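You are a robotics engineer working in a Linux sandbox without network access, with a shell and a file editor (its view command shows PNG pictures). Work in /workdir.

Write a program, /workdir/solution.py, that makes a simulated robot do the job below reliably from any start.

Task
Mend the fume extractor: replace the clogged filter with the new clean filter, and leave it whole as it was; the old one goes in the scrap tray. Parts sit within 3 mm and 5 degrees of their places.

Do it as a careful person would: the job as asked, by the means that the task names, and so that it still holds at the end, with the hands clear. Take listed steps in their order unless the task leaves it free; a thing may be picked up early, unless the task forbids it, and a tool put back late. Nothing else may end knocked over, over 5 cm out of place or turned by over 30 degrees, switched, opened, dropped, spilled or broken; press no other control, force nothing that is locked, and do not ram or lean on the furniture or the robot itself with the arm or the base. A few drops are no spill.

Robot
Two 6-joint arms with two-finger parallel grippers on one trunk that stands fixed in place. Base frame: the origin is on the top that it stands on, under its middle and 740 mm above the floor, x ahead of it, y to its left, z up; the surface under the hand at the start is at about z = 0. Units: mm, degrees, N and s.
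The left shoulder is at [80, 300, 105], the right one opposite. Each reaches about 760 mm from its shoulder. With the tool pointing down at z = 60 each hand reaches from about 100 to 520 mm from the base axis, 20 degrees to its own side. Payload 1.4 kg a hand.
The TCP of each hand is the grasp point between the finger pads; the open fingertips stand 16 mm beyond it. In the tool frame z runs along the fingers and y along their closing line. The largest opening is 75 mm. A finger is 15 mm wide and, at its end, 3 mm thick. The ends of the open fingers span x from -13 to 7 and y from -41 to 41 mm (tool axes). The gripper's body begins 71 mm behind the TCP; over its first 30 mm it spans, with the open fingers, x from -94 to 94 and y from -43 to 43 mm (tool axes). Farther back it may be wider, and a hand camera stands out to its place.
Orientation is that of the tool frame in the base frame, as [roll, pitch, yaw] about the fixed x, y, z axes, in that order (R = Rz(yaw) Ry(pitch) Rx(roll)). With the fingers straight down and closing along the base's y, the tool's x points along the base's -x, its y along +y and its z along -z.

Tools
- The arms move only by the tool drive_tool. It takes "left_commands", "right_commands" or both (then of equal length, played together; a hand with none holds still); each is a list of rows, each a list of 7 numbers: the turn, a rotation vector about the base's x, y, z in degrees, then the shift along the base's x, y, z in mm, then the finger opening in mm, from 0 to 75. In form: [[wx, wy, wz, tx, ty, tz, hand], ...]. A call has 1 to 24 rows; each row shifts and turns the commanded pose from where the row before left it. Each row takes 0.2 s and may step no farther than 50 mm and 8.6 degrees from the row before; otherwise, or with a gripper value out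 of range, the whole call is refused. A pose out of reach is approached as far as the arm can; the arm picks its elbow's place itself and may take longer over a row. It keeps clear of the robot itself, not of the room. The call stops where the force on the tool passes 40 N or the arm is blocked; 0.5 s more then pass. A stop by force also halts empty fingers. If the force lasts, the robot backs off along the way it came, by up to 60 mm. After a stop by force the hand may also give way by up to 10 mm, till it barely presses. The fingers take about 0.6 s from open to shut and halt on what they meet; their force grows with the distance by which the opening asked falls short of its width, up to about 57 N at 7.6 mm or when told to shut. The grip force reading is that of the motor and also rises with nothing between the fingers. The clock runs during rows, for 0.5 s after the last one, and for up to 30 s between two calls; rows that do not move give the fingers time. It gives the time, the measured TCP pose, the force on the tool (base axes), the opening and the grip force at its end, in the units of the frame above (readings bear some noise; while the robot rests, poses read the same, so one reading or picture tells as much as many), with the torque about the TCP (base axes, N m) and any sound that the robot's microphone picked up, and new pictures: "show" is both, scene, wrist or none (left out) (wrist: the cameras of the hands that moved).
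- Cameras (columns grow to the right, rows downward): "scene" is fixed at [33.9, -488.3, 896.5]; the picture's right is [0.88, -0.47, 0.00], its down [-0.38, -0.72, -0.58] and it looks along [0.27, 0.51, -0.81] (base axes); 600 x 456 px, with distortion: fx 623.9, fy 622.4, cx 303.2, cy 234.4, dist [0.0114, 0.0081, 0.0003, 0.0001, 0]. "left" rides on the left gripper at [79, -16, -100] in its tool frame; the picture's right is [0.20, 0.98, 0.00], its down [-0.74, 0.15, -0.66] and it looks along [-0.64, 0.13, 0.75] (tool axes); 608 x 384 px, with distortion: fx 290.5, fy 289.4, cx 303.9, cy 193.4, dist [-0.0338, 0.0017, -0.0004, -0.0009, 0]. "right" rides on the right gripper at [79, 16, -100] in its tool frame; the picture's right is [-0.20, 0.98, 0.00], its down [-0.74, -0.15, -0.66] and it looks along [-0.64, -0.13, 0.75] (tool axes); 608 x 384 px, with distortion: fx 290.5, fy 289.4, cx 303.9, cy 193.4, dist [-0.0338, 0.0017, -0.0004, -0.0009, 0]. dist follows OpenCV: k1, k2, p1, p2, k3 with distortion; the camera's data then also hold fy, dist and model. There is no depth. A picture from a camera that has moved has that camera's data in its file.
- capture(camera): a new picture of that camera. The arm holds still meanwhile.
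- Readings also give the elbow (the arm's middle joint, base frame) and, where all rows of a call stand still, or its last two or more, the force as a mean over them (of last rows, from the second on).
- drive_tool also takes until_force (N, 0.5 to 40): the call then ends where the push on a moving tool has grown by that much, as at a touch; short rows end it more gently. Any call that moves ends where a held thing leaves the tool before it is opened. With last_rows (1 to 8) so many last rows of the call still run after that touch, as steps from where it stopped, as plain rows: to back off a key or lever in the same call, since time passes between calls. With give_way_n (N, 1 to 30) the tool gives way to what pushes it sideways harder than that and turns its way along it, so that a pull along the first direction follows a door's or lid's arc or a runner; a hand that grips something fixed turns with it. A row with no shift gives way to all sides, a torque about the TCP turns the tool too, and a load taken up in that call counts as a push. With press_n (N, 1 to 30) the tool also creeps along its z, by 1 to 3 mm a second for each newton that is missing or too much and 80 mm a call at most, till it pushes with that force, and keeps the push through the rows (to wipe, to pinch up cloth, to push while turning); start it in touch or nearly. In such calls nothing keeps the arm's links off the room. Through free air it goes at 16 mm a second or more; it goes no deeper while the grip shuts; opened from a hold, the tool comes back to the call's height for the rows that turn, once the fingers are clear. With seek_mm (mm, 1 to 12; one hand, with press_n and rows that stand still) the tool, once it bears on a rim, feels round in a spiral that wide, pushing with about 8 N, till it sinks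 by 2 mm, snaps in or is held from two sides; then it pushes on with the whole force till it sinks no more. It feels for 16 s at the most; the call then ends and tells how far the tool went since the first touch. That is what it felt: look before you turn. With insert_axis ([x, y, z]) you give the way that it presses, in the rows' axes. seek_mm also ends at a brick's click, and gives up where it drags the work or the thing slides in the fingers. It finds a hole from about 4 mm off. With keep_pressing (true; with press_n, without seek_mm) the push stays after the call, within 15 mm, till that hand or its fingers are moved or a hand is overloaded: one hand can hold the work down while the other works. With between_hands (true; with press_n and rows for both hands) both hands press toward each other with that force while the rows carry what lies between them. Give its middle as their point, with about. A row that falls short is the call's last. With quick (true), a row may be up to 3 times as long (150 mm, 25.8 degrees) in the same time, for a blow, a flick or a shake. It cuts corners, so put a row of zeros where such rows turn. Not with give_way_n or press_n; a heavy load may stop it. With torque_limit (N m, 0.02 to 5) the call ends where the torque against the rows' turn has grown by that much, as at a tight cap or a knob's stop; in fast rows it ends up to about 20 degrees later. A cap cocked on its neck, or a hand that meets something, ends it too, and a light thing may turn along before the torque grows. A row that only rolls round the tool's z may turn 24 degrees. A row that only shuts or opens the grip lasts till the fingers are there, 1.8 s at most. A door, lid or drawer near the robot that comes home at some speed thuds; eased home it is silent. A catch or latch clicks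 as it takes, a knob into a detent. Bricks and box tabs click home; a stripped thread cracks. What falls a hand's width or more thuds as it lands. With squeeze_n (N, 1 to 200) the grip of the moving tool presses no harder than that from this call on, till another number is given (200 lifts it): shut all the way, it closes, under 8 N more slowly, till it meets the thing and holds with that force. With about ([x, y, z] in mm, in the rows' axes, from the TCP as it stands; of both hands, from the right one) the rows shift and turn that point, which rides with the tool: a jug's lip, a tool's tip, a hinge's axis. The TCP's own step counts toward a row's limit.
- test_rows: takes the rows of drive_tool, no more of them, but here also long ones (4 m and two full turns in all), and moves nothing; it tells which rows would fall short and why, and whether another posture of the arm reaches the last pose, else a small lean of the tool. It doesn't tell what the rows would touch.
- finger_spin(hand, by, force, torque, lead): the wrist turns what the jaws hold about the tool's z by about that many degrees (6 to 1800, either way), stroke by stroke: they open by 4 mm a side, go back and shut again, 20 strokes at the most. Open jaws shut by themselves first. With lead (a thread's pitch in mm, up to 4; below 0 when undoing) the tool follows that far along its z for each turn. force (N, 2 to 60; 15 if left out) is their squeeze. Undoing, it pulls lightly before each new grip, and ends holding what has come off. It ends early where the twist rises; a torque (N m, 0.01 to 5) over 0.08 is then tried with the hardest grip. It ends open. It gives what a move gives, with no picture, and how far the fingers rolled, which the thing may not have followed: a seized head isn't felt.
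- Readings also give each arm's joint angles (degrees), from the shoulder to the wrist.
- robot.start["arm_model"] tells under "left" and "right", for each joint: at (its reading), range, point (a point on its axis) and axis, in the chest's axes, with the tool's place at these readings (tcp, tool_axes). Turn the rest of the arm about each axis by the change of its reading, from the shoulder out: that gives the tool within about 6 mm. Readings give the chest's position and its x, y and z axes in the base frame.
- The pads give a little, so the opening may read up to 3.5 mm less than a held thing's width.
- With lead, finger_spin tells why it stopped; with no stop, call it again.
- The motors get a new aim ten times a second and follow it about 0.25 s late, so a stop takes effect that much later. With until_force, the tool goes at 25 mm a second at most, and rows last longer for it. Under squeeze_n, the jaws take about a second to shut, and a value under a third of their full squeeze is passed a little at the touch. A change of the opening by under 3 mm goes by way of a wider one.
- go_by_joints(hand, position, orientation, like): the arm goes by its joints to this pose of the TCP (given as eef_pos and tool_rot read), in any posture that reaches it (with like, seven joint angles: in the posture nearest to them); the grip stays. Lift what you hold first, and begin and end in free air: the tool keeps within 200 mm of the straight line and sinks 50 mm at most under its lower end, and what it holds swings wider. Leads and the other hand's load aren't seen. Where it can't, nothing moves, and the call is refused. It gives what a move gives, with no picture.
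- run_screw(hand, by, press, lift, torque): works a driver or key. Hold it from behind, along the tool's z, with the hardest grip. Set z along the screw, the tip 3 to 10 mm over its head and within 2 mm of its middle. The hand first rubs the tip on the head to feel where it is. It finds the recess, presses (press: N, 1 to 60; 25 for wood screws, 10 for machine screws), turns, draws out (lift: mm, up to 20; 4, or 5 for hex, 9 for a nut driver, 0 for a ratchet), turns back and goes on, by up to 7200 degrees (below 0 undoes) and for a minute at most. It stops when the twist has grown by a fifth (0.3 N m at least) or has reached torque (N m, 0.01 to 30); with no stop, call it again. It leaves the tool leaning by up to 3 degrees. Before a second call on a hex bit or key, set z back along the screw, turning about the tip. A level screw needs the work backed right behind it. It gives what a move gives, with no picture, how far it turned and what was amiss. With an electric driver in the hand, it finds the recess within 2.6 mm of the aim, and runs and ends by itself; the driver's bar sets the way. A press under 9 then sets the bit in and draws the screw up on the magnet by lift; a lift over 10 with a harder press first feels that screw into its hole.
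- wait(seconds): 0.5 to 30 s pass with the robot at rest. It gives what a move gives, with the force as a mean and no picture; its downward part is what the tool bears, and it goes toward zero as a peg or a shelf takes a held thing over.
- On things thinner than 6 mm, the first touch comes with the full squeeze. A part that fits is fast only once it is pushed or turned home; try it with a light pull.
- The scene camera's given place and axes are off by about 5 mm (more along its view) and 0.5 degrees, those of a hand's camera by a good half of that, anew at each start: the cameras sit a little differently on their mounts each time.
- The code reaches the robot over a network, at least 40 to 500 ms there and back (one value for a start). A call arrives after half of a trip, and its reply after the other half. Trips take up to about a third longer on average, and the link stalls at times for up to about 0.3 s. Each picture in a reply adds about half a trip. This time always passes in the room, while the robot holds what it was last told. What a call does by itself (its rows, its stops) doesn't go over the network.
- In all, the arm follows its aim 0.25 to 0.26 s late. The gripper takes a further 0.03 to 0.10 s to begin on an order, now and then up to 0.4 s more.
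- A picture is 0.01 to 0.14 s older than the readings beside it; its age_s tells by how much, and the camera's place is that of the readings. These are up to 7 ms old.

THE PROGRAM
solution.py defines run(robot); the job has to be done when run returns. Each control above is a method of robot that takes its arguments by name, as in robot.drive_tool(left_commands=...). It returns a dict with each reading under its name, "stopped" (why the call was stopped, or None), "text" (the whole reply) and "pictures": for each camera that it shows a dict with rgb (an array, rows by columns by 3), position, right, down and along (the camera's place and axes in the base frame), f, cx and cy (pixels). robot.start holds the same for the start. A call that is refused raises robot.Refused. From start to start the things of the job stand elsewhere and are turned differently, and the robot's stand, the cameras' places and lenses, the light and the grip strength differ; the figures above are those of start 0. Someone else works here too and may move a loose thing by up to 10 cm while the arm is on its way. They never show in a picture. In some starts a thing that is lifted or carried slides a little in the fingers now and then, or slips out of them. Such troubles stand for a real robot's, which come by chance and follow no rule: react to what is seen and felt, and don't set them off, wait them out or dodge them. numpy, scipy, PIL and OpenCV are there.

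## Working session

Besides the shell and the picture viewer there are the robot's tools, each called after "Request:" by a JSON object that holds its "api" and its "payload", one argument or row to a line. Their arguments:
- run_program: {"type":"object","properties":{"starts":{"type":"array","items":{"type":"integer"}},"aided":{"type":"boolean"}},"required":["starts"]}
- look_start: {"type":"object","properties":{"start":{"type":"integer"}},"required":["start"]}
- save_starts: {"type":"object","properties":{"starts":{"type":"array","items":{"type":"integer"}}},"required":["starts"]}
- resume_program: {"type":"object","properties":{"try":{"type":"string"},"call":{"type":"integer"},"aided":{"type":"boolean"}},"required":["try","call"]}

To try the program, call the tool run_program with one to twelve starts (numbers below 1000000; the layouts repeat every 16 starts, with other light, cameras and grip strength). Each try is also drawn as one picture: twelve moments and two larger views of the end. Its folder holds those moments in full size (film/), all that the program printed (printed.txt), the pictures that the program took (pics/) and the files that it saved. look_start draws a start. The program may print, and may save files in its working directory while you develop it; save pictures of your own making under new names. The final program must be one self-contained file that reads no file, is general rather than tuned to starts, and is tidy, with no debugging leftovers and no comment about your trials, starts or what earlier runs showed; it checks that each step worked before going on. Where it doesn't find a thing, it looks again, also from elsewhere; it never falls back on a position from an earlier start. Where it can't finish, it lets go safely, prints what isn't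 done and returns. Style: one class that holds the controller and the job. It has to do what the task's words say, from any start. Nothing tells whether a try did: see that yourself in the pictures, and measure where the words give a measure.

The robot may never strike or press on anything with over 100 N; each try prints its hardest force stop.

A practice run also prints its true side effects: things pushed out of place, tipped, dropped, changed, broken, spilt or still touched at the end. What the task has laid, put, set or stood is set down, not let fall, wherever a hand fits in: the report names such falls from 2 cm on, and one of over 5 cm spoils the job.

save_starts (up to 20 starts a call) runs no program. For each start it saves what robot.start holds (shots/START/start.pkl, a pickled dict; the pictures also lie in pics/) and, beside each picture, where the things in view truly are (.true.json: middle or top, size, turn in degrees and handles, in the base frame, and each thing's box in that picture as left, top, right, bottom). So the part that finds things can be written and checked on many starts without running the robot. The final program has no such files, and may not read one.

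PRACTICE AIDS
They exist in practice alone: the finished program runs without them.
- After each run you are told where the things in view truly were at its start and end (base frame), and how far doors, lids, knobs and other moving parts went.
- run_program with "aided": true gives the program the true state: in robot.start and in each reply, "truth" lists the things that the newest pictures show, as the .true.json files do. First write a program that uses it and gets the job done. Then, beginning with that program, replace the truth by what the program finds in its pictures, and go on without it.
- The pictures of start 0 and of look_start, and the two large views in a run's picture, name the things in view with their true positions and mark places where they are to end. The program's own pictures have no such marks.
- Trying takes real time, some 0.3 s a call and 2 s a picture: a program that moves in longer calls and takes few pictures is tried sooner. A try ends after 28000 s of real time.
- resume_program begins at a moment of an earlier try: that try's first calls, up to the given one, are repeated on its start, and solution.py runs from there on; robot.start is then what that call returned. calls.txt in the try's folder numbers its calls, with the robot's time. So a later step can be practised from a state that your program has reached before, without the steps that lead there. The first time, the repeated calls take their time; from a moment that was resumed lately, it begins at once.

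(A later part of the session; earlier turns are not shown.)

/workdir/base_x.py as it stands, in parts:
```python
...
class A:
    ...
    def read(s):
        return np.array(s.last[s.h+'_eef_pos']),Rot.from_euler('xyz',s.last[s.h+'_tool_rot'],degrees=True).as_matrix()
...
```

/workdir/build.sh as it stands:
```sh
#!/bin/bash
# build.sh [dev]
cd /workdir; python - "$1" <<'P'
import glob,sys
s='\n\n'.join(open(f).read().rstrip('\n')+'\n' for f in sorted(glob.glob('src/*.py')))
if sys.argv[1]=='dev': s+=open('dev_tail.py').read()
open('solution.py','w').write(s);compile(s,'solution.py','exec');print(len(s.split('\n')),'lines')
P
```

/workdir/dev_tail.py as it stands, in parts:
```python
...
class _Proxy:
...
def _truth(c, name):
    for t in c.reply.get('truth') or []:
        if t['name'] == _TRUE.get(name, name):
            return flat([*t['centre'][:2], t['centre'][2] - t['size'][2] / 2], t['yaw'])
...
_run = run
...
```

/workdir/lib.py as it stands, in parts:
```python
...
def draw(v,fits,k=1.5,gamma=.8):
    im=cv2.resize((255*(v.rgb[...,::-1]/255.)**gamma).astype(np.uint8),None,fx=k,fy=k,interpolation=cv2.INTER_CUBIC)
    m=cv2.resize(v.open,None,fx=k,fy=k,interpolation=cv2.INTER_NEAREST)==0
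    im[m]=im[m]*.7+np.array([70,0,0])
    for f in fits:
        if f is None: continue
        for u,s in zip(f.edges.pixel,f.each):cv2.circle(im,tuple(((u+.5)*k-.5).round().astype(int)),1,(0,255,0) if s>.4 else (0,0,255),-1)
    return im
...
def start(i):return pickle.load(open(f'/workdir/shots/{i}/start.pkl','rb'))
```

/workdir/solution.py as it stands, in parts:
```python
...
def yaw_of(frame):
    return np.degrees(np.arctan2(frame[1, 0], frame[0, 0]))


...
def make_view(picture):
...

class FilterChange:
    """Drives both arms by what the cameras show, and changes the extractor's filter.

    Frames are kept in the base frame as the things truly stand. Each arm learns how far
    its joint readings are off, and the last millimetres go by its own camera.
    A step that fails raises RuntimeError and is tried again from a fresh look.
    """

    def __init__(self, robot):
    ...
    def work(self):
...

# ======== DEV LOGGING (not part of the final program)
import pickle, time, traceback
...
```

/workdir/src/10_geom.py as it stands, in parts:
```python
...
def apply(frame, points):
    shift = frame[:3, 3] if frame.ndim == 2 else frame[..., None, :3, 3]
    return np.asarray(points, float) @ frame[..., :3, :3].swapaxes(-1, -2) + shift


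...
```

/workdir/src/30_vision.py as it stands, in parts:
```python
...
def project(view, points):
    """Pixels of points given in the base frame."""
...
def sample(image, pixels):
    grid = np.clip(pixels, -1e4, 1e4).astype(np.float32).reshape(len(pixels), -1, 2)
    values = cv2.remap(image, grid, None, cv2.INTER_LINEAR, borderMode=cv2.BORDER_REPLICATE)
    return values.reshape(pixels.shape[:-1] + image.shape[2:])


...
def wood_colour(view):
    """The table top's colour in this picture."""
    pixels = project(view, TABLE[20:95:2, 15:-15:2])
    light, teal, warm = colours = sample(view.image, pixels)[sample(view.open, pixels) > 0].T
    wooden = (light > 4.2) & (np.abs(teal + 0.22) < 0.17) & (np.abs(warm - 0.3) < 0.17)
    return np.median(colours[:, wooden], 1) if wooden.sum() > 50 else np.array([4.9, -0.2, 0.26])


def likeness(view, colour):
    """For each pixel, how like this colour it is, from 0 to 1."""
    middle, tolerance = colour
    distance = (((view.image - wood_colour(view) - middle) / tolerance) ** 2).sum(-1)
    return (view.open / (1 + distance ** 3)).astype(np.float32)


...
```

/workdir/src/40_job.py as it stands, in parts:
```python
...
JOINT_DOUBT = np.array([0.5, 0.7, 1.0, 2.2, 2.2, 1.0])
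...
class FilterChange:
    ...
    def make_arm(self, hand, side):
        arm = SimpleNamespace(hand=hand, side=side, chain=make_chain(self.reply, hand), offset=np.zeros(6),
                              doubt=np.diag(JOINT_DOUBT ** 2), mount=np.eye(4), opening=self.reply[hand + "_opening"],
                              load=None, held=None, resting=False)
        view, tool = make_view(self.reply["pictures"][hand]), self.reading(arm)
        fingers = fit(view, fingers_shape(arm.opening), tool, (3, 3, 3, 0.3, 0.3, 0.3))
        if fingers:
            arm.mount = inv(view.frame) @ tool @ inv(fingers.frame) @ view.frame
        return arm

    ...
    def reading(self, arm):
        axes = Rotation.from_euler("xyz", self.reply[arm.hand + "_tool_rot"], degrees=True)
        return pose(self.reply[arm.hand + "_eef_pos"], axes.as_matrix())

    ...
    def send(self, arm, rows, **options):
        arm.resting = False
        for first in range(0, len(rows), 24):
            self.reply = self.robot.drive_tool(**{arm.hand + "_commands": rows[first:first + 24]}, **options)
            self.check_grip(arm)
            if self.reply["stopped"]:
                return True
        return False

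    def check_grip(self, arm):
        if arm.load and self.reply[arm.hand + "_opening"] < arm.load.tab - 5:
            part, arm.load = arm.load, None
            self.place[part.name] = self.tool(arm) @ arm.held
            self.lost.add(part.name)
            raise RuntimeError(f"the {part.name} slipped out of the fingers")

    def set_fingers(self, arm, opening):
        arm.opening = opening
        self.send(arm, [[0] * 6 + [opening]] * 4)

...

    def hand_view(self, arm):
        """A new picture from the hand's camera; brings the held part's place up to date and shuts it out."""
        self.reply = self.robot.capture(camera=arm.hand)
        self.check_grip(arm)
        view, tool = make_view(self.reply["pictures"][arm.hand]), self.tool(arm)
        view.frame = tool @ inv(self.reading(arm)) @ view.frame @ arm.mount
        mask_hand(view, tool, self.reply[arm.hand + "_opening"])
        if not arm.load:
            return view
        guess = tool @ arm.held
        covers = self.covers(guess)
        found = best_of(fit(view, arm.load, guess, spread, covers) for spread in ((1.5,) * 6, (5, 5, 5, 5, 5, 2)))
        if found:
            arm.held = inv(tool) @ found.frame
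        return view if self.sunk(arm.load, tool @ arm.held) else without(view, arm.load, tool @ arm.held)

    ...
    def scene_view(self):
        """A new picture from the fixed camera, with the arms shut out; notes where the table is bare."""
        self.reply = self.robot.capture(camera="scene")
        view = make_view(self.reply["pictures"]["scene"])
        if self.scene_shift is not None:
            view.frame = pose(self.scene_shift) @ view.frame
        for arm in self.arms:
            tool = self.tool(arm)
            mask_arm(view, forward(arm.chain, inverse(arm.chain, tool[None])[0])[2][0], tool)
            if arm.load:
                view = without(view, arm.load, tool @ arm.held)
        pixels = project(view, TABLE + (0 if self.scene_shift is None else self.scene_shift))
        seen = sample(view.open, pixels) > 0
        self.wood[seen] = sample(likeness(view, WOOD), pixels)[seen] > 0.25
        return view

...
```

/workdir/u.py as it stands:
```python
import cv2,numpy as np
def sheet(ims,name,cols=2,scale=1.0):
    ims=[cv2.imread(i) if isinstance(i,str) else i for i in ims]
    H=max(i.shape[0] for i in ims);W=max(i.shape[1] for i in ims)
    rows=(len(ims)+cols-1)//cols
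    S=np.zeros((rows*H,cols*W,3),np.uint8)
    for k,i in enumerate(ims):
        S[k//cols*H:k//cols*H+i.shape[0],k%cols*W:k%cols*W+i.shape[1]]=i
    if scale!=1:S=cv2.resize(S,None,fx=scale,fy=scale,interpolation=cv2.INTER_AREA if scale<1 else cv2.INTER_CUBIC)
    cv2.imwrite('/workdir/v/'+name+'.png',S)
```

```bash
cd /workdir && python - <<'E'
s=open('src/40_job.py').read()
s=s.replace('''doubt=np.diag(JOINT_DOUBT ** 2), mount=np.eye(4), opening''','''doubt=np.diag(JOINT_DOUBT ** 2), opening''')
s=s.replace('''        if fingers:
            arm.mount = inv(view.frame) @ tool @ inv(fingers.frame) @ view.frame
''','''        arm.camera = inv(fingers.frame if fingers else tool) @ view.frame
''')
s=s.replace('''        self.reply = self.robot.capture(camera=arm.hand)
        self.check_grip(arm)
        view, tool = make_view(self.reply["pictures"][arm.hand]), self.tool(arm)
        view.frame = tool @ inv(self.reading(arm)) @ view.frame @ arm.mount
''','''        view, tool = self.capture(arm.hand), self.tool(arm)
        view.frame = tool @ arm.camera
''')
s=s.replace('''        self.reply = self.robot.capture(camera="scene")
        view = make_view(self.reply["pictures"]["scene"])
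''','''        view = self.capture("scene")
''')
s=s.replace('''    def hand_view(self, arm):''','''    def capture(self, camera):
        return make_view(self.robot.capture(camera=camera)["pictures"][camera])

    def hand_view(self, arm):''')
s=s.replace('''            self.check_grip(arm)
            if self.reply["stopped"]:
                return True
        return False

    def check_grip(self, arm):
        if arm.load and self.reply[arm.hand + "_opening"] < arm.load.tab - 5:
            part, arm.load = arm.load, None
            self.place[part.name] = self.tool(arm) @ arm.held
            self.lost.add(part.name)
            raise RuntimeError(f"the {part.name} slipped out of the fingers")
''','''            if arm.load and self.reply[arm.hand + "_opening"] < arm.load.tab - 5:
                part, arm.load = arm.load, None
                self.place[part.name] = self.tool(arm) @ arm.held
                self.lost.add(part.name)
                raise RuntimeError(f"the {part.name} slipped out of the fingers")
            if self.reply["stopped"]:
                return True
        return False
''')
open('src/40_job.py','w').write(s)
s=open('dev_tail.py').read()
s=s.replace("c.reply.get('truth')","c.robot.log[-1][2].get('truth')")
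open('dev_tail.py','w').write(s)
E
./build.sh dev
cat > mock.py <<'E'
# smoke test: perfect kinematics, start pictures only
import sys,pickle,copy
exec(open('solution.py').read())
class R:
    class Refused(Exception):pass
    def __init__(s,i): s.start=pickle.load(open(f'shots/{i}/start.pkl','rb'));s.s=dict(s.start)
    def capture(s,camera): return dict(stopped=None,text='',pictures={camera:s.start['pictures'][camera]})
    def drive_tool(s,**k):
        for h in('left','right'):
            for r in k.get(h+'_commands',[]):
                assert norm(r[:3])<8.6 and norm(r[3:6])<50
                s.s[h+'_eef_pos']=np.add(s.s[h+'_eef_pos'],r[3:6]);s.s[h+'_tool_rot']=(Rotation.from_rotvec(r[:3],degrees=True)*Rotation.from_euler('xyz',s.s[h+'_tool_rot'],degrees=True)).as_euler('xyz',degrees=True)
        return {**s.s,'pictures':{}}
t=time.time();_run(_Proxy(R(int(sys.argv[1]))));print(time.time()-t)
E
timeout 500 python mock.py 2 | head -30
```

```text
1190 lines
#6 t0 found {'extractor': (array([216.8, -12.9,   0.5]), 52, 1), 'scrap tray': (array([ 365.1, -258. ,    0.8]), 91, 0), 'clean filter': (array([282.8, 282.7,   3.4]), -98, 0)}
#7 t0 route grille left pitch 0 value 4.5 goal [370. 110.   0.] 60 True
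Trying again: the extractor is not where it was.
#13 t0 found {'extractor': (array([216.7, -13. ,  -0.1]), 52, 1)}
#14 t0 route grille left pitch 0 value 4.4 goal [370. 110.   0.] 60 True
Trying again: the extractor is not where it was.
#19 t0 found {'extractor': (array([216.7, -13. ,  -0.1]), 52, 1)}
#20 t0 route grille left pitch 0 value 4.4 goal [370. 110.   0.] 60 True
Trying again: the extractor is not where it was.
#25 t0 found {'extractor': (array([216.7, -13. ,  -0.1]), 52, 1)}
#26 t0 route grille left pitch 0 value 4.4 goal [370. 110.   0.] 60 True
Trying again: the extractor is not where it was.
#31 t0 found {'extractor': (array([216.7, -13. ,  -0.1]), 52, 1)}
#32 t0 route grille left pitch 0 value 4.4 goal [370. 110.   0.] 60 True
Trying again: the extractor is not where it was.
#37 t0 found {'extractor': (array([216.7, -13. ,  -0.1]), 52, 1)}
#38 t0 route grille left pitch 0 value 4.4 goal [370. 110.   0.] 60 True
Trying again: the extractor is not where it was.
#43 t0 found {'extractor': (array([216.7, -13. ,  -0.1]), 52, 1)}
#44 t0 route grille left pitch 0 value 4.4 goal [370. 110.   0.] 60 True
Trying again: the extractor is not where it was.
#49 t0 found {'extractor': (array([216.7, -13. ,  -0.1]), 52, 1)}
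#50 t0 route grille left pitch 0 value 4.4 goal [370. 110.   0.] 60 True
Trying again: the extractor is not where it was.
#55 t0 found {'extractor': (array([216.7, -13. ,  -0.1]), 52, 1)}
#56 t0 route grille left pitch 0 value 4.4 goal [370. 110.   0.] 60 True
Trying again: the extractor is not where it was.
#61 t0 found {'extractor': (array([216.7, -13. ,  -0.1]), 52, 1)}
#62 t0 route grille left pitch 0 value 4.4 goal [370. 110.   0.] 60 True
Trying again: the extractor is not where it was.
```

Request:
{"api": "run_program", "payload": {
  "starts": [2],
  "aided": true
}}

```text
start 2: the program ran to its end; ended at 406 s after 206 calls; force stops 0; side effects: none; picture: runs/005_start2/film.png
truly, at the start (base frame, mm): fume extractor middle [200.0, -11.0, 46.0], turned -129.0 degrees; clean filter middle [267.0, 283.0, 22.0], turned -99.0 degrees; intake grille middle [200.0, -11.0, 100.0], turned -129.0 degrees; clogged filter middle [200.0, -11.0, 67.0], turned -129.0 degrees; scrap top [346.0, -258.0, 4.0], turned -89.0 degrees; scrap tray middle [346.0, -258.0, 14.0], turned -89.0 degrees; blue parts board middle [310.0, 308.0, 5.0], turned -81.0 degrees; extractor leaflet middle [578.0, 85.0, 133.0], turned -90.0 degrees; orange t-shirt middle [464.0, -559.0, 39.0], its own corners (two of the hem, then the upper outer ends) [[440.0, -499.0, 5.0], [487.0, -550.0, 5.0], [454.0, -667.0, 5.0], [425.0, -584.0, 5.0]], the middle of its top edge [443.0, -575.0, 81.0], 17% lying open; washing basket middle [372.0, -578.0, 43.0], turned -90.0 degrees; green t-shirt middle [257.0, -588.0, 39.0], its own corners (two of the hem, then the upper outer ends) [[338.0, -593.0, 6.0], [262.0, -611.0, 5.0], [241.0, -490.0, 5.0], [318.0, -661.0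, 7.0]], the middle of its top edge [165.0, -535.0, 6.0], 17% lying open
truly, at the end (base frame, mm): fume extractor middle [200.0, -11.0, 46.0], turned -128.0 degrees; clean filter middle [200.0, -11.0, 67.0], turned -129.0 degrees; intake grille middle [395.0, 91.0, 14.0], turned 0.0 degrees; clogged filter middle [343.0, -257.0, 21.0], turned 90.0 degrees; scrap top [346.0, -258.0, 4.0], turned -89.0 degrees; blue parts board middle [310.0, 308.0, 5.0], turned -81.0 degrees; scrap tray middle [346.0, -258.0, 14.0], turned -89.0 degrees; green t-shirt middle [257.0, -588.0, 39.0], its own corners (two of the hem, then the upper outer ends) [[338.0, -593.0, 6.0], [262.0, -611.0, 5.0], [241.0, -490.0, 5.0], [318.0, -661.0, 7.0]], the middle of its top edge [165.0, -535.0, 6.0], 17% lying open; washing basket middle [372.0, -578.0, 43.0], turned -90.0 degrees; orange t-shirt middle [464.0, -559.0, 39.0], its own corners (two of the hem, then the upper outer ends) [[440.0, -499.0, 5.0], [487.0, -550.0, 5.0], [454.0, -667.0, 5.0], [425.0, -584.0, 5.0]], the middle of its top edge [443.0, -575.0, 81.0], 17% lying open; extractor leaflet middle [578.0, 85.0, 133.0], turned -90.0 degrees
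w -0.4 | tip [1.8 1.  8.8]
  #91 t152 grille s0.64 n263 at [390.5  92.8  -2.1] tilt 0.5 yaw -0.4 | tip [0.9 1.1 2.4]
#92 t154 shut 11.3 54.9
#94 t156 route grille left pitch -0 value 10.5 goal [195.1 -14.   86. ] -128 True
   held changed   0.1  -0.2  -3.3  -1.0  -2.1  -0.2
Trying again: the extractor is not where it was.
#105 t175 found {'extractor': (array([194.9,  -8.9,  -0.6]), -128, 1)}
#105 t175 route grille left pitch 2 value 10.5 goal [193.8  -8.5  86. ] -128 True
Trying again: the extractor is not where it was.
#116 t200 found {'extractor': (array([194.9,  -8.8,  -0.6]), -128, 1)}
#116 t200 route grille left pitch 2 value 10.5 goal [193.8  -8.5  86. ] -128 True
Trying again: the extractor is not where it was.
#127 t225 found {'extractor': (array([194.9,  -8.9,  -0.5]), -128, 1)}
#127 t225 route grille left pitch 1 value 10.5 goal [193.8  -8.6  86. ] -128 True
Trying again: the extractor is not where it was.
#138 t249 found {'extractor': (array([194.8,  -8.9,  -0.5]), -128, 1)}
#138 t249 route grille left pitch 2 value 10.5 goal [193.8  -8.5  86. ] -128 True
Trying again: the extractor is not where it was.
#149 t273 found {'extractor': (array([194.8,  -8.9,  -0.5]), -128, 1)}
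#149 t273 route grille left pitch 1 value 10.5 goal [193.8  -8.6  86. ] -128 True
Trying again: the extractor is not where it was.
#160 t297 found {'extractor': (array([194.9,  -8.9,  -0.5]), -128, 1)}
#160 t297 route grille left pitch 1 value 10.5 goal [193.8  -8.5  86. ] -128 True
Trying again: the extractor is not where it was.
#171 t322 found {'extractor': (array([194.9,  -8.8,  -0.6]), -128, 1)}
#171 t322 route grille left pitch 1 value 10.5 goal [193.8  -8.6  86. ] -128 True
Trying again: the extractor is not where it was.
#182 t348 found {'extractor': (array([194.9,  -8.9,  -0.6]), -128, 1)}
#182 t348 route grille left pitch 1 value 10.5 goal [193.8  -8.5  86. ] -128 True
Trying again: the extractor is not where it was.
#193 t372 found {'extractor': (array([194.9,  -8.9,  -0.6]), -128, 1)}
#193 t372 route grille left pitch 1 value 10.5 goal [193.8  -8.6  86. ] -128 True
Trying again: the extractor is not where it was.
#197 t385 route grille left pitch 2 value 0.0 goal [388.3  93.9   0. ] 0 True
   #202 stopped in row 7 (left hand): the force on the tool changed by as much as w  [0.8, -1.5, -0.3]
#202 t398 let go 390.7  95.1  -1.9   0.1   0.2   0.0
  #205 t401 grille s0.64 n307 at [390.3  96.2  -2.1] tilt 0.5 yaw -0.2 | tip [ 1.6 -0.7 46.4]
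Not done: put the grille back
```

```bash
cd /workdir && head -75 runs/005_start2/printed.txt | cut -c1-170; cat > rp.py <<'E'
"""Replay a logged run offline through the current source; collects every fit for inspection."""
from lib import *
import sys
def load(run):
    L=pickle.load(open(glob.glob(f'/workdir/runs/{run:03d}_*/log.pkl')[0],'rb'))
    for _,_,r in L:
        for p in (r.get('pictures') or {}).values(): p['rgb']=cv2.imdecode(p['rgb'],1)
    return L
def pics(run,calls,name='a',cols=3,scale=.9):
    L=load(run);ims=[]
    for c in calls:
        for p in (L[c][2].get('pictures') or {}).values():
            im=np.ascontiguousarray(p['rgb'][...,::-1]);cv2.putText(im,str(c),(5,20),0,.7,(0,255,255),2);ims.append(im)
    sheet(ims,name,cols,scale)
if __name__=='__main__':
    pics(int(sys.argv[1]),eval('list(%s)'%sys.argv[2]),cols=int(sys.argv[3]) if len(sys.argv)>3 else 3,scale=float(sys.argv[4]) if len(sys.argv)>4 else .85)
E
python rp.py 5 "range(91,101)"
```

```text
#6 t6 found {'extractor': (array([216.9, -12.8,   0.4]), -128, 1), 'scrap tray': (array([ 364.9, -258. ,    0.8]), 91, 0), 'clean filter': (array([272.5, 283.3,   5. ]), 
#7 t6 route grille left pitch 0 value 4.5 goal [370. 110.   0.] 60 True
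  #10 t19 grille s0.71 n419 at [192.6 -23.4  89.4] tilt 3.2 yaw -128.8 err [ -7.4 -12.4   3.4] | tip [-42.   12.9  64.5]
  cal left [ 0.   0.2  0.4  2.   1.7 -0. ] z 0.4 tilt 0.1 [-5.7  2.6  0.4]
  scene shift [-21.7   3.9   0. ]
  #12 t22 grille s0.79 n350 at [193.9  -9.3  87.2] tilt 0.2 yaw -128.8 | tip [-2.8  0.2 30.8]
  #14 t24 grille s0.76 n331 at [193.8  -9.6  87.5] tilt 0.1 yaw -128.7 | tip [ 0.  -0.7 12.6]
  #16 t26 grille s0.76 n318 at [194.4  -9.3  87.4] tilt 0.1 yaw -128.6 | tip [-0.  -0.9  1.9]
#17 t28 shut 10.9 54.8
   #18 None ['heard: pop'] [-0.1, 0.2, -0.5]
#20 t29 route grille left pitch -0 value 0.7 goal [388.3  93.9   0. ] 0 True
   #25 stopped in row 7 (left hand): the force on the tool changed by as much as w  [-1.4, 0.2, 0.6]
#25 t41 let go 388.1  95.2  -2.7   0.4   0.3   0.0
  #28 t44 grille s0.65 n304 at [387.5  95.6  -2.3] tilt 0.5 yaw -0.2 | tip [ 0.9 -1.2 43. ]
#28 t44 route clogged filter right pitch 0 value 10.5 goal [ 343.2 -254.1    4. ] 91 True
  #31 t54 clogged s0.61 n320 at [212.7 -29.2  51.9] tilt 3.9 yaw -129.5 err [ 12.7 -17.2   1.9] | tip [ 24.3 -20.2  61. ]
  cal right [ 0.  -0.  -0.1 -2.9 -2.2 -0. ] z 1.0 tilt 0.1 [11.5  2.3  1. ]
  #33 t57 clogged s0.59 n283 at [212.5  -8.4  51.7] tilt 0.4 yaw -129.6 | tip [ 2.  -2.9 29.4]
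  #35 t60 clogged s0.60 n273 at [212.3  -8.1  51.7] tilt 0.5 yaw -129.5 | tip [-2.5 -0.1 13.5]
  #37 t62 clogged s0.58 n263 at [211.5  -7.4  51.8] tilt 0.6 yaw -129.4 | tip [0.5 0.6 1.1]
#38 t64 shut 9.0 55.0
#40 t66 route clogged filter right pitch -0 value 10.5 goal [ 343.2 -254.1    4. ] 91 True
   held changed  -0.3   0.1  -3.4   0.4   1.2  -0.2
  #43 t74 scrap t s0.94 n35 at [ 357.6 -251.2   -1. ] tilt 0.3 yaw 89.7 err [11.6  6.8 -1. ] | part  -5.3  14.9  66.1   0.7   2.0   1.6
   #45 stopped in row 7 (right hand): the force on the tool changed by as much as   [-1.6, -0.7, -1.4]
#45 t78 let go 356.1 -252.0   1.7   0.1   0.1  89.5
  #48 t81 clogged s0.65 n164 at [ 355.2 -252.4    1.2] tilt 0.9 yaw 89.4 | tip [ 0.3 -0.7 47.5]
#48 t81 route clean filter left pitch 0 value 10.5 goal [211.9  -7.4  50. ] -129 True
  #51 t91 clean f s0.84 n155 at [257.2 289.9   2.6] tilt 1.2 yaw 81.2 err [-9.8  6.9 -2.4] | tip [-22.2   6.3  63.7]
  cal left [ 0.   0.2  0.5  1.5  1.1 -0.1] z 2.8 tilt 0.4 [-7.6  4.1 -2.2]
Trying again: the clean filter is not where it was.
#56 t94 found {'clean filter': (array([296.6, 324.7,   2.3]), 170, 1)}
#56 t94 route clean filter left pitch 0 value 10.5 goal [211.9  -7.4  50. ] -129 True
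  #58 t105 clean f s0.75 n154 at [295.6 318.    2.7] tilt 0.7 yaw -100.2 err [-8.4  3.  -2.3] | tip [ -7.8 -23.8  59.7]
  cal left [ 0.   0.1  0.5  1.2  1.  -0.1] z 2.7 tilt 0.3 [-6.1  2.6 -2.3]
Trying again: the clean filter has moved.
#58 t105 route clean filter left pitch 0 value 10.5 goal [211.9  -7.4  50. ] -129 True
  #60 t111 clean f s0.90 n155 at [297.3 318.    3.1] tilt 0.6 yaw -100.1 err [-6.7  3.  -1.9] | tip [-19.9   2.1  61.6]
  cal left [ 0.   0.1  0.5  0.9  0.8 -0.1] z 3.0 tilt 0.2 [-5.3  2.1 -2. ]
  #62 t114 clean f s0.91 n157 at [298.3 315.2   2.7] tilt 0.1 yaw -100.4 | tip [-3.2 -2.3 28.1]
  #64 t116 clean f s0.88 n153 at [298.2 315.    2.4] tilt 0.1 yaw -100.4 | tip [ 0.2  0.5 10.5]
  #66 t117 clean f s0.87 n150 at [298.3 315.6   2.7] tilt 0.1 yaw -100.2 | tip [ 0.4 -0.6  1.6]
#67 t119 shut 9.0 54.7
#69 t120 route clean filter left pitch 0 value 10.5 goal [211.9  -7.4  50. ] -129 True
  #71 t126 extract s0.79 n59 at [189.7 -15.2   0.1] tilt 1.3 yaw -128.7 err [-10.3  -4.2   0.1] | part -19.3  11.1 121.9   0.8   0.3  -0.8
  cal left [ 0.   0.1  0.5  0.8  1.5 -0.2] z 0.2 tilt 0.6 [-6.4 -3.5  0.2]
  #73 t128 extract s0.89 n70 at [193.8 -15.2   0.6] tilt 0.4 yaw -128.5 | part  -0.8   0.9 104.8  -0.3   0.4  -0.4
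  #75 t130 extract s0.89 n91 at [194.  -15.8   1. ] tilt 0.7 yaw -128.5 | part   0.2  -0.1  97.5  -0.8   0.6   0.2
  #77 t131 extract s0.90 n91 at [193.9 -16.4   1.1] tilt 0.8 yaw -128.5 | part   0.3  -0.2  96.4  -0.3   0.1  -0.0
   #78 stopped in row 14 (left hand): the force on the tool changed by as much as   [-0.5, 1.2, -1.4]
  #79 t135 extract s0.73 n166 at [194.5 -15.8   1.5] tilt 1.1 yaw -128.3 | part   0.2  -0.2  49.8  -0.1  -0.1  -0.2
#79 t135 let go 194.2 -14.9  51.3  -0.7  -1.2 -128.5
  #82 t139 clean f s0.77 n129 at [194.7 -15.3  50.9] tilt 1.5 yaw -128.5 | tip [ 1.7  1.7 45.4]
  #82 t139 extract s0.71 n174 at [195.3 -15.9   1.3] tilt 1.1 yaw -128.2
#82 t139 route grille left pitch 0 value 10.5 goal [195.1 -14.   86. ] -128 True
  #85 t146 grille s0.65 n300 at [393.   90.8  -3. ] tilt 1.2 yaw -0.2 err [-2.   0.8 -3. ] | tip [-30.6   2.2  66.9]
  cal left [ 0.  -0.   0.6  1.2  2.  -0.1] z -2.2 tilt 0.5 [-3.1  4.2 -2.2]
  #87 t149 grille s0.65 n296 at [391.3  94.7  -2.3] tilt 0.7 yaw -0.2 | tip [ 1.3  1.7 30. ]
  #89 t151 grille s0.66 n269 at [390.9  93.   -1.9] tilt 0.7 yaw -0.4 | tip [1.8 1.  8.8]
  #91 t152 grille s0.64 n263 at [390.5  92.8  -2.1] tilt 0.5 yaw -0.4 | tip [0.9 1.1 2.4]
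#92 t154 shut 11.3 54.9
#94 t156 route grille left pitch -0 value 10.5 goal [195.1 -14.   86. ] -128 True
   held changed   0.1  -0.2  -3.3  -1.0  -2.1  -0.2
Trying again: the extractor is not where it was.
#105 t175 found {'extractor': (array([194.9,  -8.9,  -0.6]), -128, 1)}
#105 t175 route grille left pitch 2 value 10.5 goal [193.8  -8.5  86. ] -128 True
Trying again: the extractor is not where it was.
#116 t200 found {'extractor': (array([194.9,  -8.8,  -0.6]), -128, 1)}
#116 t200 route grille left pitch 2 value 10.5 goal [193.8  -8.5  86. ] -128 True
Trying again: the extractor is not where it was.
#127 t225 found {'extractor': (array([194.9,  -8.9,  -0.5]), -128, 1)}
#127 t225 route grille left pitch 1 value 10.5 goal [193.8  -8.6  86. ] -128 True
Trying again: the extractor is not where it was.
#138 t249 found {'extractor': (array([194.8,  -8.9,  -0.5]), -128, 1)}
#138 t249 route grille left pitch 2 value 10.5 goal [193.8  -8.5  86. ] -128 True
```

View /workdir/v/a.png

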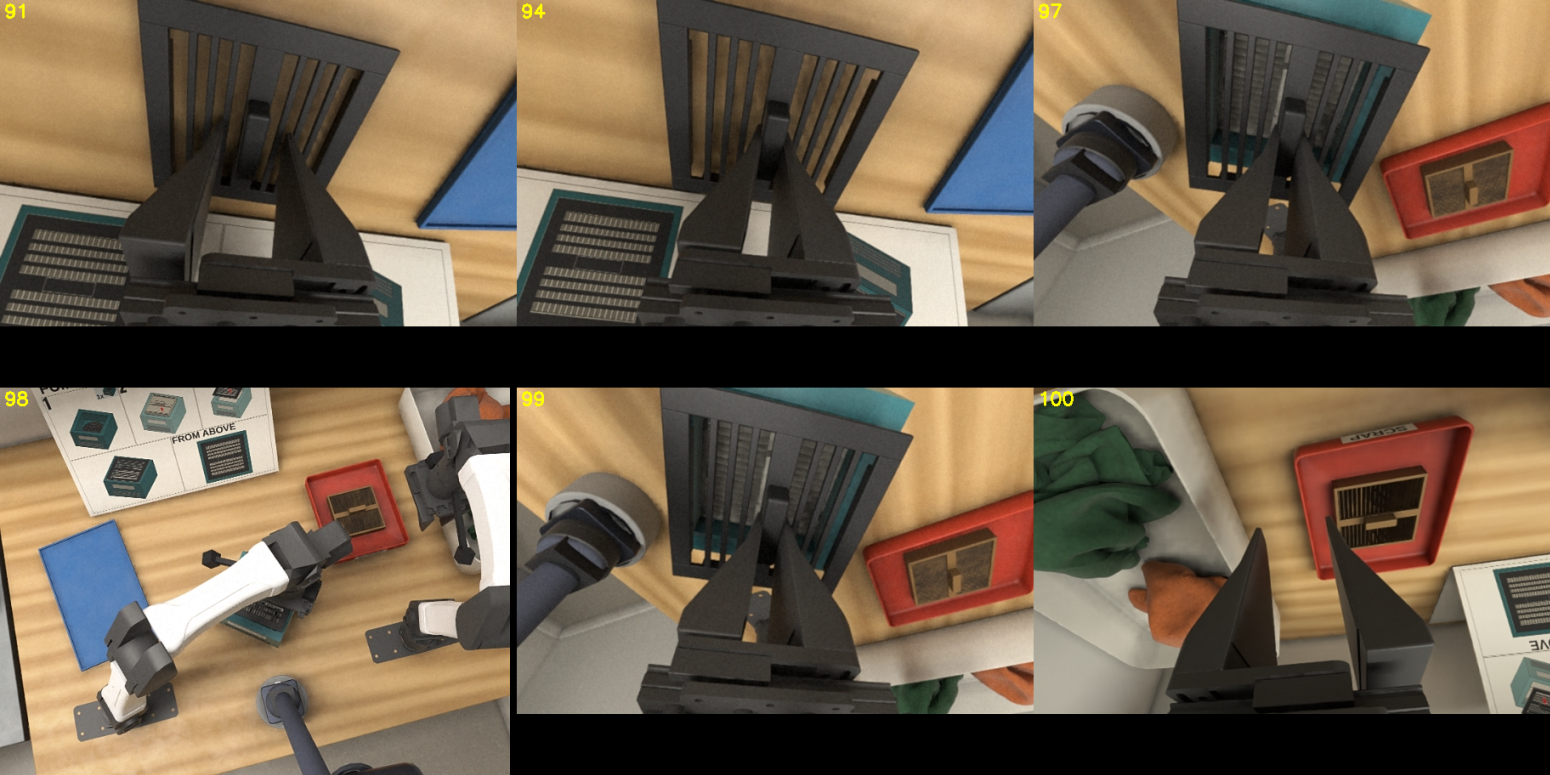

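```bash
cd /workdir && cat >> rp.py <<'E'
class Done(BaseException):pass
class Replay:
    class Refused(Exception):pass
    def __init__(s,L,upto): s.L=L;s.start=L[0][2];s.k=0;s.upto=upto
    def __getattr__(s,n):
        def f(**k):
            s.k+=1
            if s.k>s.upto or s.k>=len(s.L): raise Done
            if s.L[s.k][0]!=n or (n=='capture' and s.L[s.k][1]!=k): print('diverged at',s.k,n,s.L[s.k][0]);raise Done
            return s.L[s.k][2]
        return f
def replay(run,upto=10**6):
    """runs the run's own solution.py; returns {call: [(view,thing,guess,spread,covers)]} of all fits"""
    d=glob.glob(f'/workdir/runs/{run:03d}_*/')[0];src=open(d+'solution.py').read().split('# ======== DEV')[0]
    G={};exec(src,G);R=Replay(load(run),upto);F={};old=G['fit']
    def fit_(view,thing,guess,spread,covers=()):
        r=old(view,thing,guess,spread,covers);F.setdefault(R.k,[]).append(SimpleNamespace(view=view,thing=thing,guess=guess,spread=spread,covers=covers,found=r));return r
    G['fit']=fit_;G['print']=lambda *a:None
    c=G['FilterChange'](R)
    try:c.work()
    except Done:pass
    return F,c
E
python - <<'E'
s=open('/workdir/rp.py').read()
a=s.index("if __name__");b=s.index('class Done')
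open('/workdir/rp.py','w').write(s[:a]+s[b:]+s[a:b])
E
cat > t16.py <<'E'
from rp import *
F,c=replay(5,97)
pickle.dump({k:v for k,v in F.items()},open('/tmp/f5.pkl','wb'))
for k in(53,54,55,56):
    for f in F.get(k,[]):
        if f.found:print(k,f.thing.name,f.view.rgb.shape,f.found.frame[:3,3],round(yaw_of(f.found.frame)),round(f.found.support,2),f.found.points,round(f.found.score))
    print(k,len(F.get(k,[])))
ims=[]
for k in(16,37,91,53,77,82):
    f=F[k][-1] if k in(77,) else F[k][0];ims.append(draw(f.view,[f.found],1.3,.6))
sheet(ims,'a',2)
E
python t16.py
```

```text
53 clean filter (384, 608, 3) [295.6 319.5   2.4] 80 0.87 140 66
53 clean filter (384, 608, 3) [295.6 319.5   2.4] 170 0.75 157 54
53 clean filter (384, 608, 3) [296.1 321.4   1.8] -100 0.54 138 12
53 9
54 0
55 0
56 clean filter (384, 608, 3) [295.6 319.4   2.4] 80 0.87 140 65
56 clean filter (384, 608, 3) [295.6 319.5   2.4] 170 0.75 157 55
56 clean filter (384, 608, 3) [296.1 321.2   1.9] 80 0.54 138 13
56 clean filter (384, 608, 3) [295.6 319.4   2.4] 80 0.87 140 65
56 clean filter (384, 608, 3) [295.6 319.5   2.4] 170 0.75 157 54
56 clean filter (384, 608, 3) [295.9 321.8   2.5] 80 0.51 138 12
56 clean filter (384, 608, 3) [296.6 324.7   2.3] 170 0.51 154 14
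56 96
```

View /workdir/v/a.png

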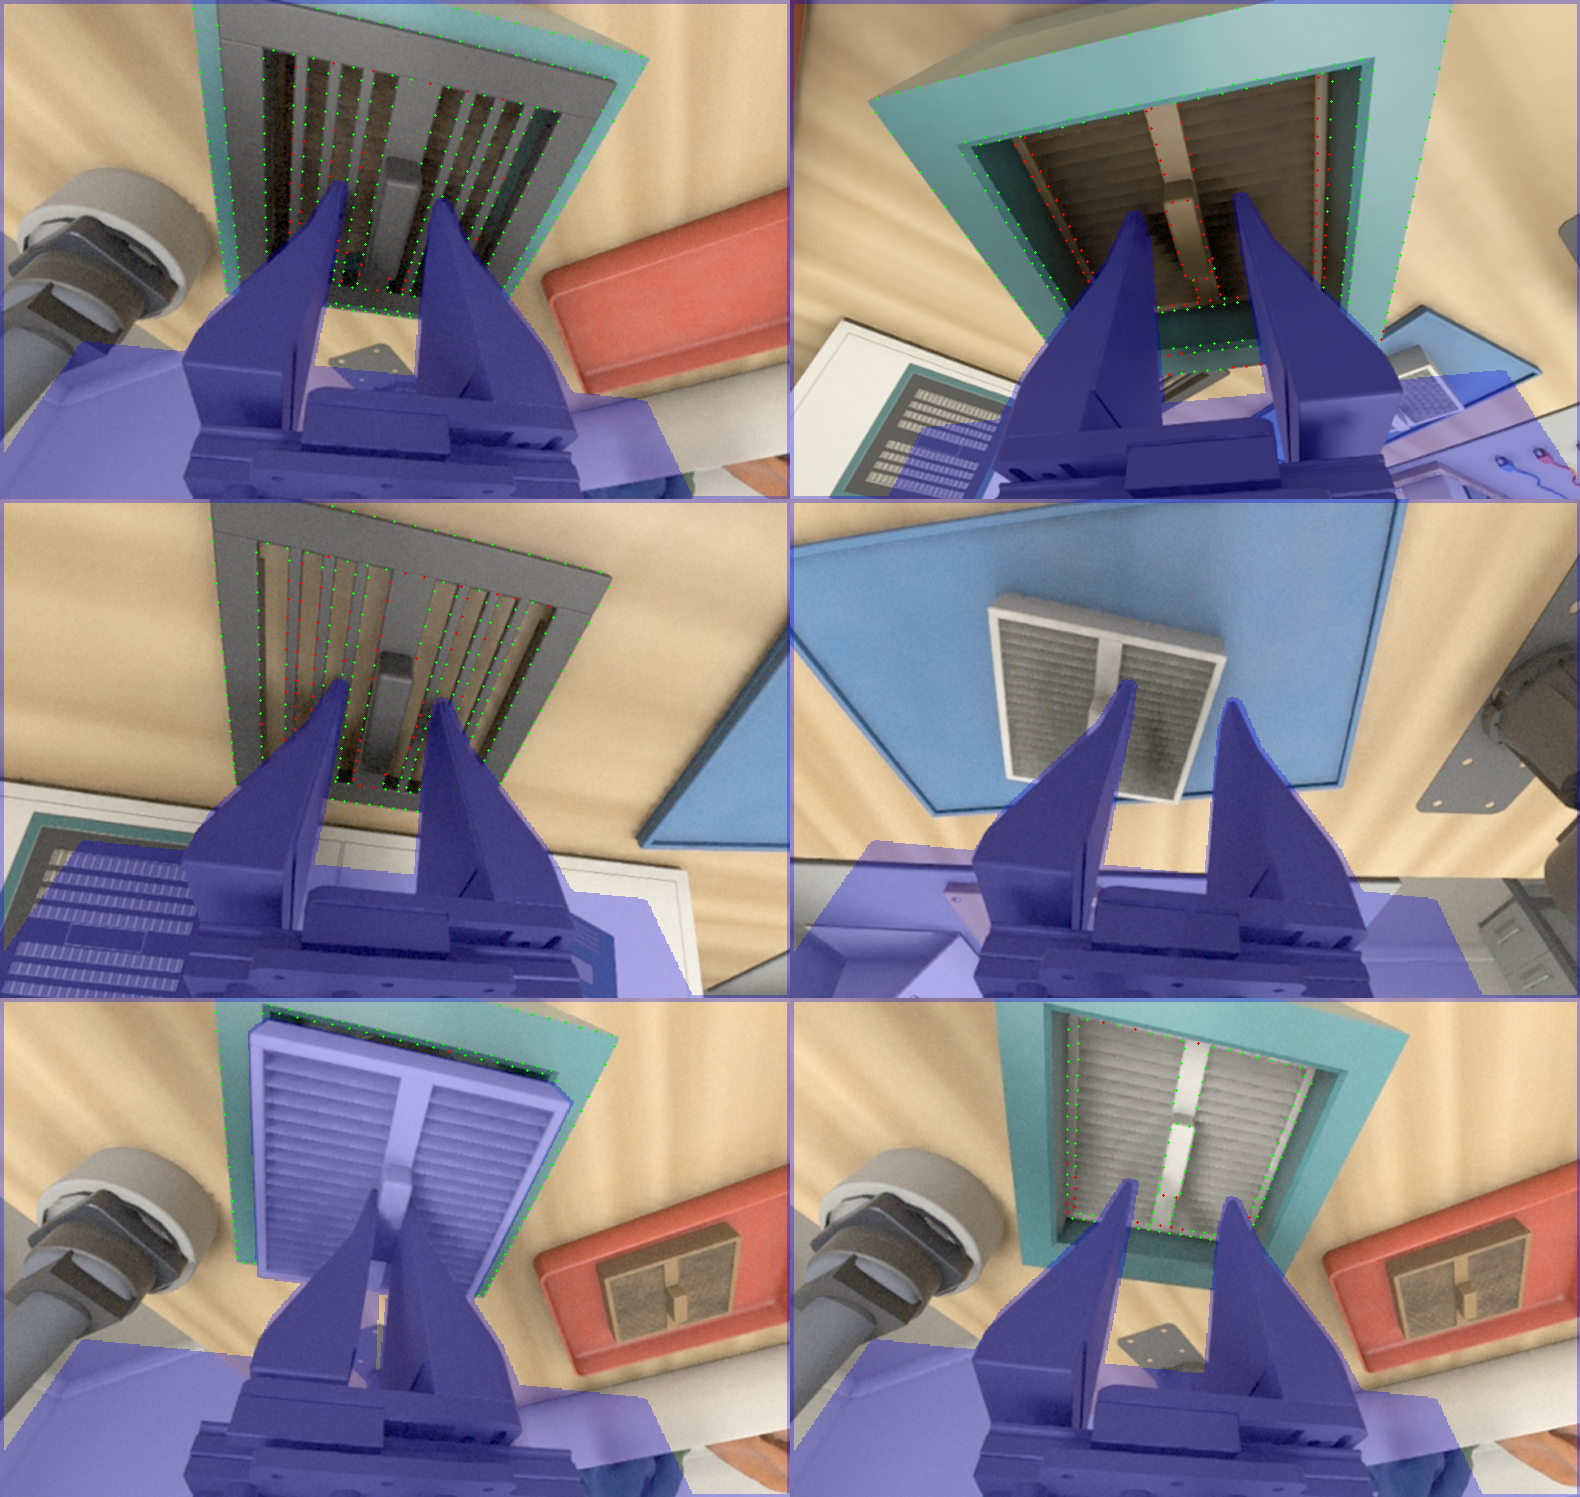

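```bash
cd /workdir && cat > t17.py <<'E'
from rp import *
F=pickle.load(open('/tmp/f5.pkl','rb'))
np.set_printoptions(precision=2)
for k,fs in F.items():
    for f in fs[:2]:
        if f.found and hasattr(f.thing,'inside') and f.found.support>.56 and k%3!=2 or k==53 and f.found:
            v=f.view;u=project(v,apply(f.found.frame,f.thing.inside));o=sample(v.open,u)>0
            if o.sum()<5: continue
            c=sample(v.image,u)[o]-wood_colour(v)
            print(k,f.thing.name[:7],f.thing.half,'wood',wood_colour(v),'rel',np.median(c,0),c.std(0),'like %.2f'%sample(likeness(v,f.thing.colour),u)[o].mean());break
E
python t17.py
```

```text
6 grille 68 wood [ 5.1  -0.2   0.26] rel [-0.22  0.53 -0.44] [0.04 0.02 0.01] like 0.99
10 grille 68 wood [ 5.02 -0.21  0.29] rel [-0.49  0.65 -0.52] [0.19 0.07 0.04] like 0.51
12 grille 68 wood [ 5.01 -0.22  0.3 ] rel [-0.45  0.67 -0.54] [0.31 0.11 0.06] like 0.38
16 grille 68 wood [ 4.98 -0.22  0.3 ] rel [-0.41  0.69 -0.54] [0.39 0.15 0.08] like 0.30
19 grille 60 wood [ 4.85 -0.22  0.3 ] rel [-0.62  0.21 -0.27] [0.28 0.01 0.01] like 0.87
28 grille 60 wood [ 5.11 -0.2   0.28] rel [-0.78  0.18 -0.26] [0.2  0.01 0.01] like 0.98
31 clogged 68 wood [ 5.19 -0.19  0.27] rel [-0.43  0.59 -0.47] [0.2  0.08 0.04] like 0.77
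33 clogged 68 wood [ 5.08 -0.19  0.27] rel [-0.29  0.61 -0.48] [0.26 0.07 0.03] like 0.85
37 clogged 68 wood [ 5.12 -0.19  0.27] rel [-0.27  0.59 -0.47] [0.34 0.08 0.04] like 0.83
40 clogged 50 wood [ 5.18 -0.19  0.27] rel [-1.44 -0.   -0.04] [0.3  0.02 0.02] like 0.17
43 clogged 50 wood [ 4.92 -0.2   0.29] rel [-0.79  0.03 -0.09] [0.21 0.01 0.02] like 0.92
48 clogged 50 wood [ 4.99 -0.2   0.3 ] rel [-0.79  0.03 -0.09] [0.18 0.02 0.03] like 0.93
51 clean f 50 wood [ 5.26 -0.2   0.27] rel [-0.74  0.15 -0.2 ] [0.28 0.01 0.01] like 0.38
53 clean f 50 wood [ 5.14 -0.2   0.27] rel [-0.77  0.16 -0.21] [0.23 0.01 0.01] like 0.29
58 clean f 50 wood [ 5.06 -0.2   0.28] rel [-0.4   0.17 -0.22] [0.25 0.01 0.01] like 0.85
60 clean f 50 wood [ 5.1  -0.21  0.29] rel [-0.22  0.17 -0.23] [0.19 0.01 0.01] like 0.94
64 clean f 50 wood [ 5.07 -0.21  0.29] rel [-0.16  0.17 -0.23] [0.25 0.01 0.01] like 0.89
66 clean f 50 wood [ 5.05 -0.2   0.29] rel [-0.16  0.17 -0.23] [0.28 0.01 0.01] like 0.88
69 clean f 50 wood [ 5.12 -0.21  0.29] rel [-0.14  0.17 -0.23] [0.18 0.01 0.01] like 0.96
73 clean f 50 wood [ 4.78 -0.22  0.3 ] rel [-0.12  0.18 -0.23] [0.25 0.01 0.01] like 0.91
75 clean f 50 wood [ 4.91 -0.22  0.29] rel [-0.15  0.18 -0.23] [0.24 0.01 0.01] like 0.92
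79 clean f 50 wood [ 4.8  -0.22  0.29] rel [-0.15  0.18 -0.23] [0.25 0.01 0.01] like 0.88
82 clean f 50 wood [ 4.94 -0.22  0.3 ] rel [-0.23  0.19 -0.23] [0.25 0.01 0.01] like 0.81
85 grille 60 wood [ 5.1  -0.2   0.28] rel [-0.86  0.18 -0.26] [0.15 0.01 0.01] like 1.00
87 grille 60 wood [ 5.1  -0.2   0.27] rel [-0.77  0.18 -0.25] [0.23 0.02 0.01] like 0.96
91 grille 60 wood [ 5.04 -0.2   0.28] rel [-0.82  0.18 -0.25] [0.38 0.02 0.02] like 0.85
94 grille 60 wood [ 5.04 -0.2   0.27] rel [-0.73  0.18 -0.25] [0.23 0.01 0.01] like 0.95
97 grille 60 wood [ 4.85 -0.22  0.3 ] rel [-0.47  0.2  -0.27] [0.28 0.01 0.01] like 0.81
```

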